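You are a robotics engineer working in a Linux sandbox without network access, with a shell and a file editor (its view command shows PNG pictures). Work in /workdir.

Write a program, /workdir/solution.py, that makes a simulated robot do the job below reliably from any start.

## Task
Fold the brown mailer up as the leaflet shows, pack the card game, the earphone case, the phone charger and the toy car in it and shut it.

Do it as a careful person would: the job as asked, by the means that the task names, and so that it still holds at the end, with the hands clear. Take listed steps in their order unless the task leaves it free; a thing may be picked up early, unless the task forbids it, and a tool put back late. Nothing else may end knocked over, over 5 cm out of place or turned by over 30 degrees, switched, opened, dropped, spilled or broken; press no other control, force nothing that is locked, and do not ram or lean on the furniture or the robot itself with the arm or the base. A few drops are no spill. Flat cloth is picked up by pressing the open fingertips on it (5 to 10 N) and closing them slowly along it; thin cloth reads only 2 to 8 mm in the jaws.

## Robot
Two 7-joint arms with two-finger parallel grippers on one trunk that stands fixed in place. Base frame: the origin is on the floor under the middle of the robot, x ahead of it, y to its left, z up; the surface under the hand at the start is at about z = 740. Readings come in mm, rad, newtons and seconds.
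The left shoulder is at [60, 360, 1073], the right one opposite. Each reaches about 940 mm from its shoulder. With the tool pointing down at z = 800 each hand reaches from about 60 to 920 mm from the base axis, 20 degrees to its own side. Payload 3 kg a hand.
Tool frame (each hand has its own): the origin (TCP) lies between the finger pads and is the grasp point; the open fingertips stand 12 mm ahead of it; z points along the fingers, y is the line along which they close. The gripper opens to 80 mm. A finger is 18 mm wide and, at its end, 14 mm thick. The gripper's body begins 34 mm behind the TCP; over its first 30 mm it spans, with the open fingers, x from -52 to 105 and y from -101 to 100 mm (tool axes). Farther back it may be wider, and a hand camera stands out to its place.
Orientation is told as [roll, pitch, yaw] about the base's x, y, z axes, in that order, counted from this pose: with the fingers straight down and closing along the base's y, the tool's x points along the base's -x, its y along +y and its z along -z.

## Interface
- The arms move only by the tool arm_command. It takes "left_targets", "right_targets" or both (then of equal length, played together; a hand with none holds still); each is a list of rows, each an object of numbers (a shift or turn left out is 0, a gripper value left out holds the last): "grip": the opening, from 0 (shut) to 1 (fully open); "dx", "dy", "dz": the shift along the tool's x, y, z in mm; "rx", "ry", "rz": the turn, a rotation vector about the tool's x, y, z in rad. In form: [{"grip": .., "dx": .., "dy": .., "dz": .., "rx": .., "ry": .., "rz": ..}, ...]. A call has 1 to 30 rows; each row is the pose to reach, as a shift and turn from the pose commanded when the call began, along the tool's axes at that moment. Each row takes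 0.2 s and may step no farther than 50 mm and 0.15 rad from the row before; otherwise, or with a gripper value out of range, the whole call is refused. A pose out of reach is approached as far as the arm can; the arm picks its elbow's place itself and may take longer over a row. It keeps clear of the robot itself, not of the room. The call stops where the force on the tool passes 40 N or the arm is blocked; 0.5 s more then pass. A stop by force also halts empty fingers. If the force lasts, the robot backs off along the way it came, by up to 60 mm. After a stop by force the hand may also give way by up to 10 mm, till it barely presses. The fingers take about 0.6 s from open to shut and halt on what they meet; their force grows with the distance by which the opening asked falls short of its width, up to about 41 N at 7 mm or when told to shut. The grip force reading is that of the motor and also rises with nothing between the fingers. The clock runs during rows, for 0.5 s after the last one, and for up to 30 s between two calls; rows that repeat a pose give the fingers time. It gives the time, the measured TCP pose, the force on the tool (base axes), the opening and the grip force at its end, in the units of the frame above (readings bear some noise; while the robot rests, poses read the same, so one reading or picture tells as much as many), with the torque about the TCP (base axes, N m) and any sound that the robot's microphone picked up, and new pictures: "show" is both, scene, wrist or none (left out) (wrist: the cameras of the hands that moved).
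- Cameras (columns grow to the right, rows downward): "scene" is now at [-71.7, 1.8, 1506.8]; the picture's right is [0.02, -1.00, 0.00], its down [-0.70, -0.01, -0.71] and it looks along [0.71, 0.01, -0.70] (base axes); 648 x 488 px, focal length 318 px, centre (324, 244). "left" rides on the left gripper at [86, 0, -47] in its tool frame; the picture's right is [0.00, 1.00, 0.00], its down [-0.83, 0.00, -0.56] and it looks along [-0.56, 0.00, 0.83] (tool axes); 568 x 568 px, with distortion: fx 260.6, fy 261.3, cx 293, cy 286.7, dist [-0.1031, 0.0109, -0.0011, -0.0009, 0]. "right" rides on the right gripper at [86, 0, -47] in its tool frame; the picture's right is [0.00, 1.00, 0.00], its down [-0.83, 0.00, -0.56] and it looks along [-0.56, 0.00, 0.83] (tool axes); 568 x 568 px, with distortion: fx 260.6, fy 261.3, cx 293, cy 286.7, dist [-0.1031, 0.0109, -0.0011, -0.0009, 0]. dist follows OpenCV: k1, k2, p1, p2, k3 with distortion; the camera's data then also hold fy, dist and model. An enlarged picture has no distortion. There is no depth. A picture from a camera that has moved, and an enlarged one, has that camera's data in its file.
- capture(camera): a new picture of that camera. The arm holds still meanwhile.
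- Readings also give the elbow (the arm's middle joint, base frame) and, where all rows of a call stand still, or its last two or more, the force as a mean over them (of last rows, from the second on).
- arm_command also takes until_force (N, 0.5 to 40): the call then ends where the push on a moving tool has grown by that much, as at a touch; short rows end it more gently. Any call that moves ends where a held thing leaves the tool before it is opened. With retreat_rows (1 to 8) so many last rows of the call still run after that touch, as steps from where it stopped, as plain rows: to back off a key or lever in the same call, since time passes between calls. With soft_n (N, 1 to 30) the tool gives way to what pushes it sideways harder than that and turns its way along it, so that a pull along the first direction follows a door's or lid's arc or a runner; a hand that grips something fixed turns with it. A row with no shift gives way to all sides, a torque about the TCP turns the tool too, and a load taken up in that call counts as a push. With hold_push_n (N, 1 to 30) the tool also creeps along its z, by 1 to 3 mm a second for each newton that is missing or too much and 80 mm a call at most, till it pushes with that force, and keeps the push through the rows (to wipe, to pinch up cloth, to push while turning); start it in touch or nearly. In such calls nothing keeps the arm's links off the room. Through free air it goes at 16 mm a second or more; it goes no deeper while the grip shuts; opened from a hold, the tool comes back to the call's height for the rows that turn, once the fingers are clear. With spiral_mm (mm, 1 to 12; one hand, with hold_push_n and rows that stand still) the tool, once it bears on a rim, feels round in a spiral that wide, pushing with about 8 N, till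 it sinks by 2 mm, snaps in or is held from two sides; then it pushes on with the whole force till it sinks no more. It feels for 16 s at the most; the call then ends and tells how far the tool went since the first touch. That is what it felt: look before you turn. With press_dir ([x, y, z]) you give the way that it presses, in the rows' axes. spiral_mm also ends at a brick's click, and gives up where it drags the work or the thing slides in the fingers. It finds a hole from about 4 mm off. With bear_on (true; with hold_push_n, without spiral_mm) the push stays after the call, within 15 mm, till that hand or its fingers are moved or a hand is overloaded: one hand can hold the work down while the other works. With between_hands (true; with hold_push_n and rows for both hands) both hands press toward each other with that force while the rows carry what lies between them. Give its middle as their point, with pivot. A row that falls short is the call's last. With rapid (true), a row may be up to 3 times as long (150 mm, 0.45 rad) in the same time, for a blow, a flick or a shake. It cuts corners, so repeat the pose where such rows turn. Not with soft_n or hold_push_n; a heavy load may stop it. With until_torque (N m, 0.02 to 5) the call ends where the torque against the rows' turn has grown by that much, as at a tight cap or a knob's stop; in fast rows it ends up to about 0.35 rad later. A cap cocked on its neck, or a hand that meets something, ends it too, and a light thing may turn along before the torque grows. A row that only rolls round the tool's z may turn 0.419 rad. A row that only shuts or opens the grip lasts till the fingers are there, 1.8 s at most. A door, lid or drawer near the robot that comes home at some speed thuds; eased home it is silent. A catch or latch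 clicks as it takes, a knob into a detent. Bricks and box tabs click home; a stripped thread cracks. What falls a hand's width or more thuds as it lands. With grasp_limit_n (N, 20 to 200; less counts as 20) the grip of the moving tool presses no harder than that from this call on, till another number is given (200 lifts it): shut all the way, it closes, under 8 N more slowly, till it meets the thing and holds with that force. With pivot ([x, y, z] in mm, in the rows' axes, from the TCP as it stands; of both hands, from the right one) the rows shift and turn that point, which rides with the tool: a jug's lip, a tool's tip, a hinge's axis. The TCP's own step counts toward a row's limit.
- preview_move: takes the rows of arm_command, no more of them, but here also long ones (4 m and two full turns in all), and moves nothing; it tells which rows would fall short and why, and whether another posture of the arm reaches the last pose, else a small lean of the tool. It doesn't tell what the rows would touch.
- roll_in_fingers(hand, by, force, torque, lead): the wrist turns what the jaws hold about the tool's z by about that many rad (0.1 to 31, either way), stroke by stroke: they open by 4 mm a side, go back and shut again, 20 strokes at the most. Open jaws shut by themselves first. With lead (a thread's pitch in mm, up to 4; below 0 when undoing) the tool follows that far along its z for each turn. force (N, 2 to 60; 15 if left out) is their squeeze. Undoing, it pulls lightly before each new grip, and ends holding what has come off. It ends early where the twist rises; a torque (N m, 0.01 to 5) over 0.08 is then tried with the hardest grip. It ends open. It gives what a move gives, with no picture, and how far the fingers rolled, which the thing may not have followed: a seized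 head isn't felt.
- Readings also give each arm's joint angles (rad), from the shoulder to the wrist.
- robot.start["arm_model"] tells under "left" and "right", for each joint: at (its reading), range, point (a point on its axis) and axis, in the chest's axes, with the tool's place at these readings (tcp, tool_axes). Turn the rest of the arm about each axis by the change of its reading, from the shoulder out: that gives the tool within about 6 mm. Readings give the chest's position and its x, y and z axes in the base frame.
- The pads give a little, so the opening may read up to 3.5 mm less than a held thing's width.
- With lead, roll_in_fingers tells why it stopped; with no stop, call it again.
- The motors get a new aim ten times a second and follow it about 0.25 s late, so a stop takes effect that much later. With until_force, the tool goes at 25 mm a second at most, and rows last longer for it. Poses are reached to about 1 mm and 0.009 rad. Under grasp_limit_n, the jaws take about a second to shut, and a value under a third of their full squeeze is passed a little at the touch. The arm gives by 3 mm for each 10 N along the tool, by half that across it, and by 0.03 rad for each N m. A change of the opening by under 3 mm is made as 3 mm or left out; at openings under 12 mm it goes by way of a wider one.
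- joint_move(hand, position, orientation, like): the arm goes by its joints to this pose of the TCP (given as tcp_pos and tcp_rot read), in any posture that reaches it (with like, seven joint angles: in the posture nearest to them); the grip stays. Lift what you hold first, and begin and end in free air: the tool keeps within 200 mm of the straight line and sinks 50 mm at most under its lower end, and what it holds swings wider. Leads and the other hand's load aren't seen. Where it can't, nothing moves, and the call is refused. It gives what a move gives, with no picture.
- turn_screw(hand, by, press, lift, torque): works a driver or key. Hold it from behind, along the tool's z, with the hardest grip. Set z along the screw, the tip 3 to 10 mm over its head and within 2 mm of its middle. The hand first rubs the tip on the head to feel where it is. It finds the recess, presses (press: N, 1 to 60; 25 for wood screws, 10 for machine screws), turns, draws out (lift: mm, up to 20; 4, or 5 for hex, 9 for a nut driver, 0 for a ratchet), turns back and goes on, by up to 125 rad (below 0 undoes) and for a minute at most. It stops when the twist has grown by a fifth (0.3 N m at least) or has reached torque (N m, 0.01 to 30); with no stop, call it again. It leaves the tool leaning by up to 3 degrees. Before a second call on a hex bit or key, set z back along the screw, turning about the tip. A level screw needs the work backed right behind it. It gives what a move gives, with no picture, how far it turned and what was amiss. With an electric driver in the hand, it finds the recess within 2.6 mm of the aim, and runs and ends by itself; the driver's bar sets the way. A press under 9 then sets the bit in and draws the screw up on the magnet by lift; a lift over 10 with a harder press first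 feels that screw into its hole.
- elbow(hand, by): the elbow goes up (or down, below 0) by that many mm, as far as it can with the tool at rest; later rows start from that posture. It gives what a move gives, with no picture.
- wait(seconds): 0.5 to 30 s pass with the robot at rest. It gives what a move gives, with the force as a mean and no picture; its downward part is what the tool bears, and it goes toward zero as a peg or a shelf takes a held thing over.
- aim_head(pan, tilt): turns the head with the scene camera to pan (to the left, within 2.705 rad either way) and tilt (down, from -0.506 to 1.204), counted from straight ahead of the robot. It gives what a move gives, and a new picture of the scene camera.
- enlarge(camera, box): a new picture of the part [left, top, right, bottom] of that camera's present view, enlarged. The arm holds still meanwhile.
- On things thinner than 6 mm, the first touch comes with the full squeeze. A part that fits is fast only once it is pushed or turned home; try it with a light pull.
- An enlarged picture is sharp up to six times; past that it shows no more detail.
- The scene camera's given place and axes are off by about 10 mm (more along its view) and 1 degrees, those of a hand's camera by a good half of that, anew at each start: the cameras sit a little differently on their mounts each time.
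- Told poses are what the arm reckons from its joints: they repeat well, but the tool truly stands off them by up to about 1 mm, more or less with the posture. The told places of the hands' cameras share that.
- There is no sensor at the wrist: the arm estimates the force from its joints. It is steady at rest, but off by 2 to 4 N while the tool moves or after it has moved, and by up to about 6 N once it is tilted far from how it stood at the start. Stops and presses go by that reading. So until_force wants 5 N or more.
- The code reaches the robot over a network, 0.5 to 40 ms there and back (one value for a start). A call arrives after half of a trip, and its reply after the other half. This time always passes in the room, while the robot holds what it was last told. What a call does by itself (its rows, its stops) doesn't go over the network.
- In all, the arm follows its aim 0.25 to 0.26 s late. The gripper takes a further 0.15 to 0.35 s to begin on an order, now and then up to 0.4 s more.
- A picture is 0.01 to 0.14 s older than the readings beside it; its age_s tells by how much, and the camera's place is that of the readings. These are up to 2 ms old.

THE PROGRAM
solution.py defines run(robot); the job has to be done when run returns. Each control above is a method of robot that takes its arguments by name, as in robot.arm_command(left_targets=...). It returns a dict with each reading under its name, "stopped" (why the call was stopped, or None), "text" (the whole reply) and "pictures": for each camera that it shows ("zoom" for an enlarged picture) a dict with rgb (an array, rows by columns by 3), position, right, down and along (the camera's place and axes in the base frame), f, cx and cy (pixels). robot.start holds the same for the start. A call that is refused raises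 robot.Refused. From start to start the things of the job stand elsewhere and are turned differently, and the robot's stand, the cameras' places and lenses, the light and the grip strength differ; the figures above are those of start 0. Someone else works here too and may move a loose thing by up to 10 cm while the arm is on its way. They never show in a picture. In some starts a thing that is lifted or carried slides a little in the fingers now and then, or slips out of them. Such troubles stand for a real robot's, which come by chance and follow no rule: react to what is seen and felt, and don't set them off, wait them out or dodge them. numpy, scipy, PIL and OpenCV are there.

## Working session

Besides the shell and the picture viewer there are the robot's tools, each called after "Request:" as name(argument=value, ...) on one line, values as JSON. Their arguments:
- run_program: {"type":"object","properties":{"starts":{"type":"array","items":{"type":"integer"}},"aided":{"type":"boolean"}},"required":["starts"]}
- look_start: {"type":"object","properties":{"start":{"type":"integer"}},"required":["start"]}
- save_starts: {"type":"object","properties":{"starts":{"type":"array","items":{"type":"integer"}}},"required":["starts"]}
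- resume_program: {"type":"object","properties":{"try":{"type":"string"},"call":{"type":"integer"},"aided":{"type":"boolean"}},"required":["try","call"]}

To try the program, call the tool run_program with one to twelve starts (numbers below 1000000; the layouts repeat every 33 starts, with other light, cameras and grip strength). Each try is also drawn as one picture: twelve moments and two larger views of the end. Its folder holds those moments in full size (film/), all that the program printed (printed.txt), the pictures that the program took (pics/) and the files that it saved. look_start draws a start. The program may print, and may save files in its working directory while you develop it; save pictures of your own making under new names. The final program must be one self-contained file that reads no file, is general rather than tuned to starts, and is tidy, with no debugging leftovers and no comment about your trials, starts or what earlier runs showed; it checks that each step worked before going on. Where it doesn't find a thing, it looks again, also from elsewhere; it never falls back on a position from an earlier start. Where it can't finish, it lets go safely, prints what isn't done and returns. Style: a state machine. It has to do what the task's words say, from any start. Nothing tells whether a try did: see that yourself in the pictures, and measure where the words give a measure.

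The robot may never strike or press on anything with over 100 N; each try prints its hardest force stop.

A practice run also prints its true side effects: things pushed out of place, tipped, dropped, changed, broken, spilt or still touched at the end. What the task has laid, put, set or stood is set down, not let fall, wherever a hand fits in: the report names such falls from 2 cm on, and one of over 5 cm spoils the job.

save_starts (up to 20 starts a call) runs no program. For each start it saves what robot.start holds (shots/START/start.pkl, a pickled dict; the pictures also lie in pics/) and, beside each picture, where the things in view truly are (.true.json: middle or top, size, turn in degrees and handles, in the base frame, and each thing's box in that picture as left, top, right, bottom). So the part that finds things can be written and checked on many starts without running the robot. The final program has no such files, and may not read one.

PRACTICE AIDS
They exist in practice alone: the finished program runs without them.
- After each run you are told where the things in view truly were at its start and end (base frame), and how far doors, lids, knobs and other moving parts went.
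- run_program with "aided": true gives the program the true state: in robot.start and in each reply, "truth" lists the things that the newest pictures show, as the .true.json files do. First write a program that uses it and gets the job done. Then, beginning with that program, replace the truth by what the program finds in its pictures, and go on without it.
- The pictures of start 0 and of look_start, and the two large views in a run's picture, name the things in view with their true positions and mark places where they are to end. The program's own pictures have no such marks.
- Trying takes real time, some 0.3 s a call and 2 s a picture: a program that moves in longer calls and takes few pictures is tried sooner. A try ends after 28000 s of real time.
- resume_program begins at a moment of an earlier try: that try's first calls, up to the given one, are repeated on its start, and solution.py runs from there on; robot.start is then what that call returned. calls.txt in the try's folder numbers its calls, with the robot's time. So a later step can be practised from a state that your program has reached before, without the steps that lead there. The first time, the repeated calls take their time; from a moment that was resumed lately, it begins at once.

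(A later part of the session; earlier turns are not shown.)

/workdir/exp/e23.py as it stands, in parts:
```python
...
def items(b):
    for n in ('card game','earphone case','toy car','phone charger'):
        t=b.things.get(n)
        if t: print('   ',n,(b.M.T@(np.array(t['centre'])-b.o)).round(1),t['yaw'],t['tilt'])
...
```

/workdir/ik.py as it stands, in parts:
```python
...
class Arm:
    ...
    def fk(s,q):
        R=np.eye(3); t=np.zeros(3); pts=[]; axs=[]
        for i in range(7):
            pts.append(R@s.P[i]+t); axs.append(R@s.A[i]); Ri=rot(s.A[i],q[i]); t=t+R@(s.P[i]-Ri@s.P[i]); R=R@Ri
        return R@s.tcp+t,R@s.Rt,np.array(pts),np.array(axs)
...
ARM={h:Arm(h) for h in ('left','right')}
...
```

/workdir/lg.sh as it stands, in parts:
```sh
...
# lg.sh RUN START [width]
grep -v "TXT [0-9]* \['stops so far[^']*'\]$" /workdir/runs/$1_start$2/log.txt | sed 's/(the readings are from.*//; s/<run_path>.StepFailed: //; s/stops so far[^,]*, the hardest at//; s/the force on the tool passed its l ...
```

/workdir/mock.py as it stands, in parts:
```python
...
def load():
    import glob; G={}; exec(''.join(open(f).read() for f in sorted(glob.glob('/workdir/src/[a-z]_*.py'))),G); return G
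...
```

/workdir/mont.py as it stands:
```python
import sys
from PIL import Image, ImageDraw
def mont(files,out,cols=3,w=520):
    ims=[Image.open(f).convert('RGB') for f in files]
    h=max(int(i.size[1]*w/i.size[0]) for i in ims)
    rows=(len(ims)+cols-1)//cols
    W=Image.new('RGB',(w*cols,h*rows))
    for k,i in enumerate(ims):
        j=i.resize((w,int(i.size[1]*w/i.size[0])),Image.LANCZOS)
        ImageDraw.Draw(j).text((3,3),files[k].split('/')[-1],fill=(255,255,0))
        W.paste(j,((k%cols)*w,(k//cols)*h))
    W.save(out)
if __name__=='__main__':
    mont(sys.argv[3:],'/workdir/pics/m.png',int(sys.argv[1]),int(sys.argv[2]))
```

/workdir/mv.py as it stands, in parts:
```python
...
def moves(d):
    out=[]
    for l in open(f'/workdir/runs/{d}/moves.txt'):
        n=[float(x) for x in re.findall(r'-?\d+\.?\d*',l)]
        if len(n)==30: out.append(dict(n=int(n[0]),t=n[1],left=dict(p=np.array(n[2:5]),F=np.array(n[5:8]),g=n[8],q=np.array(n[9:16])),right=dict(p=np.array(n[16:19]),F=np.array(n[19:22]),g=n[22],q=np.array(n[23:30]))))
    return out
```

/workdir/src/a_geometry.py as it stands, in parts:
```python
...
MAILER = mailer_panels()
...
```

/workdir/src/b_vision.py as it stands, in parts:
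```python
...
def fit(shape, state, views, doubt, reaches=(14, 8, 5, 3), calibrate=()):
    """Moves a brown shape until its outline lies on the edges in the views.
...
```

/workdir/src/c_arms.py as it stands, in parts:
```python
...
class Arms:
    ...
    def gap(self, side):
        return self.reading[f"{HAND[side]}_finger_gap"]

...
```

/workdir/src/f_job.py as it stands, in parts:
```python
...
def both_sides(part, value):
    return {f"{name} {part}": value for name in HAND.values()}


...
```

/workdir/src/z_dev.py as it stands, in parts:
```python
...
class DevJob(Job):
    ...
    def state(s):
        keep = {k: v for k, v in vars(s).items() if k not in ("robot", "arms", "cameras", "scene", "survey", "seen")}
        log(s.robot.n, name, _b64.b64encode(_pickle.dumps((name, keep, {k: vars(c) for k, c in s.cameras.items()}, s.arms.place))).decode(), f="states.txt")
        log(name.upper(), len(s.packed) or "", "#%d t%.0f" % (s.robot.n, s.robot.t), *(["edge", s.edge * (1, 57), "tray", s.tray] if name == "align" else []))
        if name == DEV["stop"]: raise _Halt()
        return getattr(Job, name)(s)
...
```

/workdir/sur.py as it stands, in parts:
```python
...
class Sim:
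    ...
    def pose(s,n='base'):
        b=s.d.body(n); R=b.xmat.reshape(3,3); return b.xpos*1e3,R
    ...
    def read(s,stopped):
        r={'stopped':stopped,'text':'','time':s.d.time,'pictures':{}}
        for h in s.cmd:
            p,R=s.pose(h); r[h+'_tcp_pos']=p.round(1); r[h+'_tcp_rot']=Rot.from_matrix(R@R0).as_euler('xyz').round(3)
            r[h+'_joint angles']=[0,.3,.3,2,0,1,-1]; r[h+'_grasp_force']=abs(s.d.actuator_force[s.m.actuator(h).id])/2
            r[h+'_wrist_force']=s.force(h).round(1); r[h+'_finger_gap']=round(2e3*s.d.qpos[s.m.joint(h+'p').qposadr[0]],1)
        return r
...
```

View /workdir/runs/040_start16/film.png

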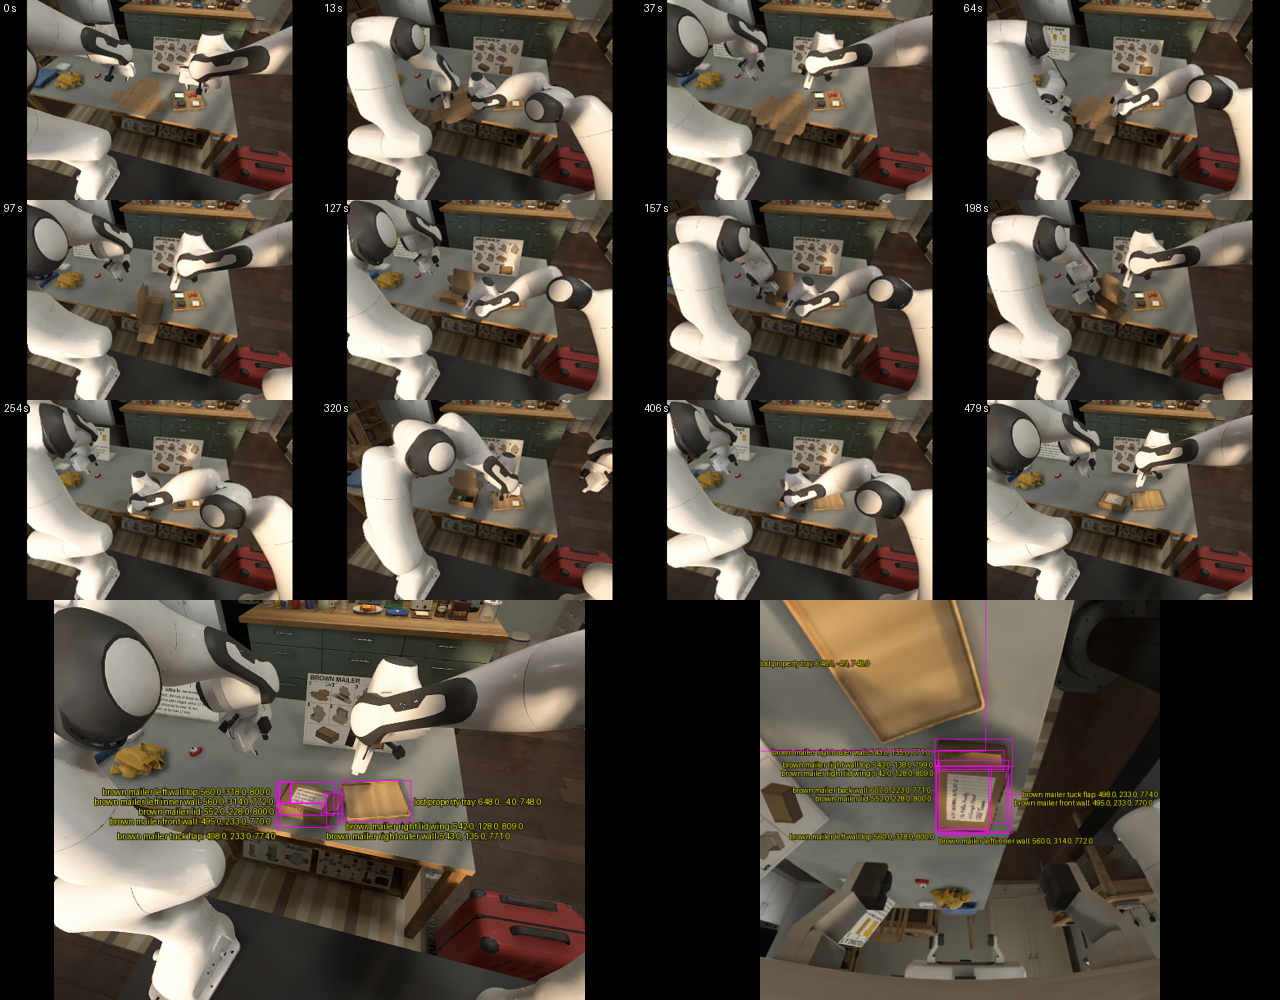

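```bash
cd /workdir && python - <<'EOF'
import json,glob
for s in range(20):
    out=None
    for f in glob.glob(f'shots/{s}/pics/*.true.json')+glob.glob(f'shots/{s}/*.true.json'):
        d=json.load(open(f)); L=d if isinstance(d,list) else d.get('things',d)
        for t in L:
            if 'leaflet' in t['name']: out=t
    print(s,out and {k:v for k,v in out.items() if k in('centre','yaw','size','tilt','middle','top')})
EOF
cat ik.py | head -60; cat mv.py; grep -n "leant" runs/0[34]*/log.txt | cut -c1-170
```

```text
0 None
1 None
2 None
3 None
4 None
5 None
6 None
7 None
8 None
9 None
10 None
11 None
12 None
13 None
14 None
15 None
16 None
17 None
18 None
19 None
import numpy as np,pickle
from scipy.spatial.transform import Rotation as Rot
AM=pickle.load(open('/workdir/shots/0/start.pkl','rb'))['arm_model']
CH=np.array([0,0,1073.])
def rot(ax,a):
    a=np.asarray(a,float); return Rot.from_rotvec(a.reshape(-1,1)*ax).as_matrix().reshape(a.shape+(3,3))
class Arm:
    def __init__(s,h):
        m=AM[h]; at=np.array(m['at']); s.lim=np.array(m['range']); P=np.array(m['point']); A=np.array(m['axis']); A/=np.linalg.norm(A,axis=1)[:,None]
        tcp=np.array(m['tcp']); Rt=np.array(m['tool_axes']).T
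        for i in range(7):
            R=rot(A[i],-at[i]); c=P[i].copy()
            P[i+1:]=(P[i+1:]-c)@R.T+c; A[i+1:]=A[i+1:]@R.T; tcp=R@(tcp-c)+c; Rt=R@Rt
        s.P=P+CH; s.A=A; s.tcp=tcp+CH; u,_,v=np.linalg.svd(Rt); s.Rt=u@v
    def fk(s,q):
        R=np.eye(3); t=np.zeros(3); pts=[]; axs=[]
        for i in range(7):
            pts.append(R@s.P[i]+t); axs.append(R@s.A[i]); Ri=rot(s.A[i],q[i]); t=t+R@(s.P[i]-Ri@s.P[i]); R=R@Ri
        return R@s.tcp+t,R@s.Rt,np.array(pts),np.array(axs)
    def jac(s,q):
        p,R,pts,ax=s.fk(q); return p,R,np.vstack([np.cross(ax,p-pts).T/300,ax.T]),pts
    def track(s,q,p,R,it=6,home=None,gain=.0):
        for _ in range(it):
            p0,R0,J,pts=s.jac(q); e=np.r_[(p-p0)/300,Rot.from_matrix(R@R0.T).as_rotvec()]
            if np.abs(e).max()<3e-4 and _>0: break
            mar=np.minimum(q-s.lim[:,0],s.lim[:,1]-q); w=np.clip(mar/.35,.02,1)
            Jw=J*w; Ji=w[:,None]*(Jw.T@np.linalg.inv(Jw@Jw.T+1e-4*np.eye(6)))
            push=np.where(q-s.lim[:,0]<s.lim[:,1]-q,1,-1)*np.clip(1-mar/.4,0,1)*.1
            if home is not None: push=push+gain*(home-q)
            dq=Ji@e+(np.eye(7)-np.linalg.pinv(J)@J)@push; dq*=min(1,.25/np.abs(dq).max()) if np.abs(dq).max()>0 else 1
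            q=np.clip(q+dq,s.lim[:,0],s.lim[:,1])
        p0,R0,pts,_=s.fk(q); return q,np.linalg.norm(p-p0),Rot.from_matrix(R@R0.T).magnitude(),pts
    def solve(s,p,R,n=72):
        """all postures, sampled over joint 7: rows q, and elbow points"""
        q7=np.linspace(*s.lim[6],n); A,P=s.A,s.P; S=P[0]; W0=P[4]
        G=R@s.Rt.T; t=p-G@s.tcp; R7=rot(A[6],-q7); R6=G@R7
        W=(R7@(W0-P[6])+P[6])@G.T+t; d=np.linalg.norm(W-S,axis=1)
        a=S-P[3]; b=W0-P[3]; la,lb=np.linalg.norm(a),np.linalg.norm(b); c=(la*la+lb*lb-d*d)/(2*la*lb); ok=abs(c)<1
        a0=np.arctan2(np.cross(b,a)@A[3],a@b)%(2*np.pi); q4=a0-np.arccos(np.clip(c,-1,1))
        R4=rot(A[3],q4); v=np.einsum('nji,j->ni',R4,a)-b; v/=np.linalg.norm(v,axis=1)[:,None]
        u=np.einsum('nji,nj->ni',R6,S-W)/d[:,None]
        al=v@A[4]; be=u@A[5]; g2=1-al*al-be*be; ok&=g2>0; out=[]
        ang=lambda ax,x,y:np.arctan2(np.cross(x,y)@ax,(x*y).sum(1)-(x@ax)*(y@ax))
        for sg in (1,-1):
            z=al[:,None]*A[4]+be[:,None]*A[5]+sg*np.sqrt(np.clip(g2,0,1))[:,None]*np.cross(A[4],A[5])
            q6=ang(A[5],u,z); q5=ang(A[4],z,v); q6=(q6+1.5)%(2*np.pi)-1.5
            R3=R6@rot(A[5],-q6)@rot(A[4],-q5)@R4.transpose(0,2,1)
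            z3=R3@A[2]; E=S+R3@(P[3]-S)
            for s2 in (1,-1):
                q2=s2*np.arccos(np.clip(z3@A[2],-1,1)); R2=rot(A[1],q2); q1=ang(A[0],R2@A[2],z3)
                q3=ang(A[2],np.tile(A[1],(n,1)),(R2.transpose(0,2,1)@rot(A[0],-q1)@R3)@A[1])
                out.append(np.c_[q1,q2,q3,q4,q5,q6,q7,E][ok])
        out=np.vstack(out); return out[:,:7],out[:,7:]
    def margin(s,p,R):
        q,E=s.solve(p,R)
        if not len(q): return -1,None
        m=np.minimum(q-s.lim[:,0],s.lim[:,1]-q); m[:,3]=np.minimum(q[:,3]-.62,m[:,3]*2); m=m.min(1)
        side=np.sign(s.P[0,1]); nat=(abs(q[:,4])<1.9)&(abs(q[:,2])<1.9)&(E[:,2]>1060)&(side*E[:,1]>100)
        m=np.where(nat,m,-.9); k=m.argmax(); return m[k],q[k]
ARM={h:Arm(h) for h in ('left','right')}
import re,numpy as np
def moves(d):
    out=[]
    for l in open(f'/workdir/runs/{d}/moves.txt'):
        n=[float(x) for x in re.findall(r'-?\d+\.?\d*',l)]
        if len(n)==30: out.append(dict(n=int(n[0]),t=n[1],left=dict(p=np.array(n[2:5]),F=np.array(n[5:8]),g=n[8],q=np.array(n[9:16])),right=dict(p=np.array(n[16:19]),F=np.array(n[19:22]),g=n[22],q=np.array(n[23:30]))))
    return out
runs/040_start16/log.txt:72:      TXT 249 ['the left forearm leant on something, up to 9 N']
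runs/040_start16/log.txt:73:      TXT 250 ['the left forearm leant on something, up to 5 N', 'stopped in row 7 (right hand): the force on the tool passed its limit at 42 
```

```bash
cd /workdir && python mont.py 3 426 runs/040_start5/pics/216_right.png runs/040_start5/pics/218_right.png runs/040_start5/pics/220_right.png
```

```text
(no output)
```

View /workdir/pics/m.png

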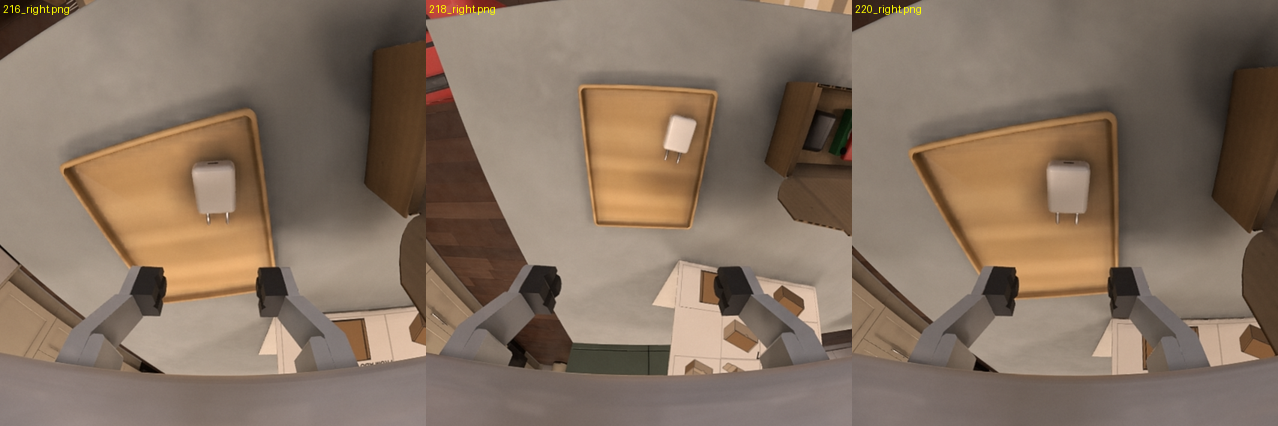

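```bash
cd /workdir && python - <<'EOF'
from ik import *; from mv import moves
np.set_printoptions(precision=0,suppress=True)
def seg(a,b,c,d):
    t=np.linspace(0,1,30); P=a+t[:,None]*(b-a); Q=c+t[:,None]*(d-c); D=np.linalg.norm(P[:,None]-Q,axis=2); i,j=np.unravel_index(D.argmin(),D.shape); return D.min(),P[i],Q[j]
for run,ns in (('040_start16',(249,250,251,252)),('040_start2',(220,221)),('040_start1',(233,234)),('040_start8',(233,234))):
  for m in moves(run):
    if m['n'] in ns:
        pl,Rl,L,_=ARM['left'].fk(m['left']['q']); pr,Rr,R,_=ARM['right'].fk(m['right']['q'])
        print(run,m['n'],'L elbow',L[3],'wrist',L[4],L[6],'R wrist',R[4],R[6],'fore-fore %.0f'%seg(L[3],L[4],R[3],R[4])[0],'fore-hand %.0f'%seg(L[3],L[4],R[6],pr)[0],'fore-wrist %.0f'%seg(L[3],L[4],R[4],R[6])[0])
EOF
grep -l -i "leaflet" shots/*/pics/*.true.json 2>/dev/null | head -3; ls shots/16 shots/16/pics | head -20; grep -o "mailer leaflet middle[^;]*" -r runs/*/printed.txt 2>/dev/null | head -3
```

```text
040_start16 249 L elbow [ 355.  379. 1213.] wrist [653. 251. 991.] [664. 220. 857.] R wrist [ 452.   44. 1003.] [518. 155. 953.] fore-fore 274 fore-hand 160 fore-wrist 162
040_start16 250 L elbow [ 355.  379. 1213.] wrist [653. 251. 991.] [664. 220. 857.] R wrist [ 403.   86. 1005.] [455. 208. 966.] fore-fore 263 fore-hand 163 fore-wrist 163
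040_start16 251 L elbow [ 355.  379. 1213.] wrist [653. 251. 991.] [664. 220. 857.] R wrist [398.  78. 949.] [448. 197. 897.] fore-fore 289 fore-hand 216 fore-wrist 216
040_start16 252 L elbow [ 355.  379. 1213.] wrist [653. 251. 991.] [664. 220. 857.] R wrist [440.  42. 949.] [501. 155. 897.] fore-fore 293 fore-hand 200 fore-wrist 200
040_start2 220 L elbow [ 349.  285. 1206.] wrist [ 664.  147. 1017.] [689. 117. 884.] R wrist [436. -52. 980.] [531.  31. 923.] fore-fore 289 fore-hand 199 fore-wrist 199
040_start2 221 L elbow [ 349.  285. 1206.] wrist [ 664.  147. 1017.] [689. 117. 884.] R wrist [423. -56. 929.] [516.  36. 883.] fore-fore 318 fore-hand 228 fore-wrist 228
040_start1 233 L elbow [ 353.  306. 1208.] wrist [650. 164. 993.] [663. 135. 859.] R wrist [438.  20. 977.] [519. 116. 918.] fore-fore 237 fore-hand 153 fore-wrist 153
040_start1 234 L elbow [ 353.  306. 1208.] wrist [650. 164. 993.] [663. 135. 859.] R wrist [389.  47. 924.] [463. 155. 878.] fore-fore 270 fore-hand 206 fore-wrist 206
040_start8 233 L elbow [ 355.  328. 1210.] wrist [ 678.  186. 1038.] [708. 152. 907.] R wrist [ 458.   38. 1005.] [532. 146. 958.] fore-fore 242 fore-hand 156 fore-wrist 156
040_start8 234 L elbow [ 355.  328. 1210.] wrist [ 678.  186. 1038.] [696. 156. 904.] R wrist [424.  15. 922.] [492. 126. 874.] fore-fore 313 fore-hand 248 fore-wrist 248
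shots/16:
pics
start.pkl

shots/16/pics:
000_left.json
000_left.png
000_left.true.json
000_right.json
000_right.png
000_right.true.json
000_scene.json
000_scene.png
000_scene.true.json
```

```bash
cd /workdir
cat > lk.py <<'EOF'
"""offline replay of looks: looks(run) yields (n, before, loose, others, truth, views)"""
import pickle,base64,json,glob,re,numpy as np
from PIL import Image
S={}; exec(''.join(open(f).read() for f in sorted(glob.glob('/workdir/src/[a-f]_*.py'))),S)
def pic(f):
    d=json.load(open(f[:-4]+'.json')); d['rgb']=np.array(Image.open(f).convert('RGB')); return d
def looks(run):
    fs=sorted(glob.glob(f'/workdir/runs/{run}/pics/*.png'),key=lambda f:int(f.split('/')[-1].split('_')[0]))
    names=[f.split('_')[-1][:-4] for f in fs]
    pairs=[i for i in range(len(fs)-2) if set(names[i:i+2])=={'left','right'} and names[i+2]=='zoom']
    L=[pickle.loads(base64.b64decode(l)) for l in open(f'/workdir/runs/{run}/looks.txt')]
    assert len(pairs)==len(L),(run,len(pairs),len(L))
    for i,(n,before,loose,others,tr,cams) in zip(pairs,L):
        def views(i=i,cams=cams):
            out=[]
            for f,nm in zip(fs[i:i+2],names[i:i+2]):
                c=S['Camera'](nm); vars(c).update(cams[nm]); out.append(S['View'](c,pic(f)))
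            return out
        yield dict(n=n,before=before,loose=loose,others=others,truth=tr,views=views,files=fs[i:i+2])
EOF
python - <<'EOF'
from lk import *
globals().update({k:v for k,v in S.items() if not k.startswith('__')})
for run,n in (('040_start8',214),):
    for l in looks(run):
        if l['n']==n:
            V=l['views'](); print(l['files'],{k:round(l['truth'][k]) for k in('left wing','right wing','tuck','lid')})
            for g in (0,15,30,45,60,75,90):
                for doubt in (15,):
                    st=dict(l['before'],**both_sides('wing',g),tuck=50,lid=-10); r=fit(MAILER,st,V,dict(l['loose'],x=15,y=15,yaw=6,**both_sides('wing',doubt)))
                    print(g,doubt,'%.2f'%r.share,{k:(round(r.state[k],1),round(r.spread[k],1)) for k in('left wing','right wing','tuck','lid')})
EOF
for s in 1 2 4 16 9 8 0 10 6 5; do grep -h "look #" runs/040_start$s/log.txt | awk '{printf "%s ",$5}' | cut -c1-125; echo; done; for s in 6 1 2; do n=$(grep -m1 "fold_ears" runs/040_start$s/log.txt | sed 's/.*#\([0-9]*\).*/\1/'); grep "^$((n-3)) \|^$((n-2)) " runs/040_start$s/moves.txt | cut -c1-62; done
```

```text
0.81 0.67 0.56 0.56 0.54 0.61 0.95 0.92 0.96 0.99 1.00 0.94 0.93 0.93 0.95 1.00 0.94 

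0.70 0.58 0.57 0.57 0.61 0.94 0.94 0.97 1.00 0.90 0.91 0.96 0.90 1.00 0.98 0.99 

0.60 0.59 0.60 0.63 0.93 0.91 0.94 0.97 0.96 0.83 0.88 0.94 0.86 0.96 0.93 

0.73 0.62 0.54 0.52 0.56 0.95 0.96 0.80 0.87 0.99 0.79 0.79 0.98 0.74 0.75 0.76 0.98 0.92 0.89 

0.61 0.62 0.62 0.63 0.63 0.62 0.87 0.85 0.88 0.92 0.97 0.92 0.94 0.94 0.92 0.98 0.94 0.96 

0.60 0.61 0.61 0.61 0.84 0.82 0.85 0.91 0.97 0.93 0.93 0.93 0.93 0.97 0.72 0.98 

0.59 0.57 0.60 0.64 0.83 0.82 0.82 0.86 0.85 0.71 0.69 0.72 0.69 0.89 0.02 

0.63 0.60 0.61 0.61 0.61 0.84 0.81 0.75 0.91 0.96 0.85 0.85 0.87 0.89 0.96 0.96 0.97 0.97 0.97 

0.61 0.62 0.65 0.65 0.94 0.88 0.89 0.93 0.86 0.87 0.86 0.79 0.93 0.04 0.05 0.04 0.03 0.06 0.50 0.49 0.43 0.42 

0.78 0.68 0.61 0.60 0.60 0.94 0.95 0.94 0.99 0.98 0.85 0.86 0.84 0.98 0.98 0.98 0.98 0.83 0.98 0.03 0.06 0.05 0.05 0.06 0.05 

66 137.1 l [616.4 189.7 791.8] F[-2.  1.  0.] g0 q[ 0.6  0.6 -
67 138.5 l [601.4 191.1 781.6] F[-1.  2. -1.] g0 q[ 0.5  0.6 -
85 170.2 l [613.3 248.3 789.9] F[-0.  2.  0.] g3 q[ 0.8  0.6 -
86 171.8 l [602.  249.8 784.3] F[1. 2. 1.] g3 q[ 0.5  0.6 -0.1
73 143.9 l [611.2 208.3 791.7] F[-2. -1. -1.] g3 q[ 0.9  0.6 -
74 145.2 l [596.  209.7 782.7] F[ 0. -2.  5.] g3 q[ 0.3  0.6  Traceback (most recent call last):
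  File "<stdin>", line 4, in <module>
  File "/workdir/lk.py", line 12, in looks
    assert len(pairs)==len(L),(run,len(pairs),len(L))
           ^^^^^^^^^^^^^^^^^^
AssertionError: ('040_start8', 15, 16)
```

```bash
cd /workdir && sed -i "s/and names\[i+2\]=='zoom'\]/and (names[i+2]=='zoom' or names[i+2:i+4]==['scene','zoom'])]/" lk.py && python - <<'EOF'
from lk import *
globals().update({k:v for k,v in S.items() if not k.startswith('__')})
for run,n in (('040_start8',214),):
    for l in looks(run):
        if l['n']==n:
            V=l['views'](); print(l['files'],{k:round(l['truth'][k]) for k in('left wing','right wing','tuck','lid')})
            for g in (0,15,30,45,60,75,90):
                for doubt in (15,):
                    st=dict(l['before'],**both_sides('wing',g),tuck=50,lid=-10); r=fit(MAILER,st,V,dict(l['loose'],x=15,y=15,yaw=6,**both_sides('wing',doubt)))
                    print(g,doubt,'%.2f'%r.share,{k:(round(r.state[k],1),round(r.spread[k],1)) for k in('left wing','right wing','tuck','lid')})
            import os; os.system('python mont.py 2 568 '+' '.join(l['files']))
EOF
```

```text
['/workdir/runs/040_start8/pics/248_left.png', '/workdir/runs/040_start8/pics/249_right.png'] {'left wing': 52, 'right wing': 49, 'tuck': 50, 'lid': -5}
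0 15 0.78 {'left wing': (np.float64(0.1), np.float64(15.0)), 'right wing': (np.float64(0.2), np.float64(14.9)), 'tuck': (np.float64(50.1), np.float64(8.0)), 'lid': (np.float64(-2.5), np.float64(5.5))}
15 15 0.89 {'left wing': (np.float64(28.8), np.float64(6.2)), 'right wing': (np.float64(17.8), np.float64(2.4)), 'tuck': (np.float64(50.1), np.float64(8.0)), 'lid': (np.float64(-4.0), np.float64(2.5))}
30 15 0.95 {'left wing': (np.float64(32.6), np.float64(1.4)), 'right wing': (np.float64(29.9), np.float64(15.0)), 'tuck': (np.float64(50.2), np.float64(8.0)), 'lid': (np.float64(-4.2), np.float64(1.6))}
45 15 0.97 {'left wing': (np.float64(46.6), np.float64(5.6)), 'right wing': (np.float64(44.8), np.float64(14.8)), 'tuck': (np.float64(50.2), np.float64(8.0)), 'lid': (np.float64(-4.1), np.float64(1.6))}
60 15 0.96 {'left wing': (np.float64(51.2), np.float64(8.4)), 'right wing': (np.float64(60.0), np.float64(15.0)), 'tuck': (np.float64(50.1), np.float64(8.0)), 'lid': (np.float64(-3.8), np.float64(1.8))}
75 15 0.95 {'left wing': (np.float64(75.0), np.float64(14.9)), 'right wing': (np.float64(75.0), np.float64(15.0)), 'tuck': (np.float64(50.1), np.float64(8.0)), 'lid': (np.float64(-3.8), np.float64(1.7))}
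90 15 0.94 {'left wing': (np.float64(90.0), np.float64(15.0)), 'right wing': (np.float64(90.0), np.float64(15.0)), 'tuck': (np.float64(50.1), np.float64(8.0)), 'lid': (np.float64(-3.9), np.float64(1.8))}
```

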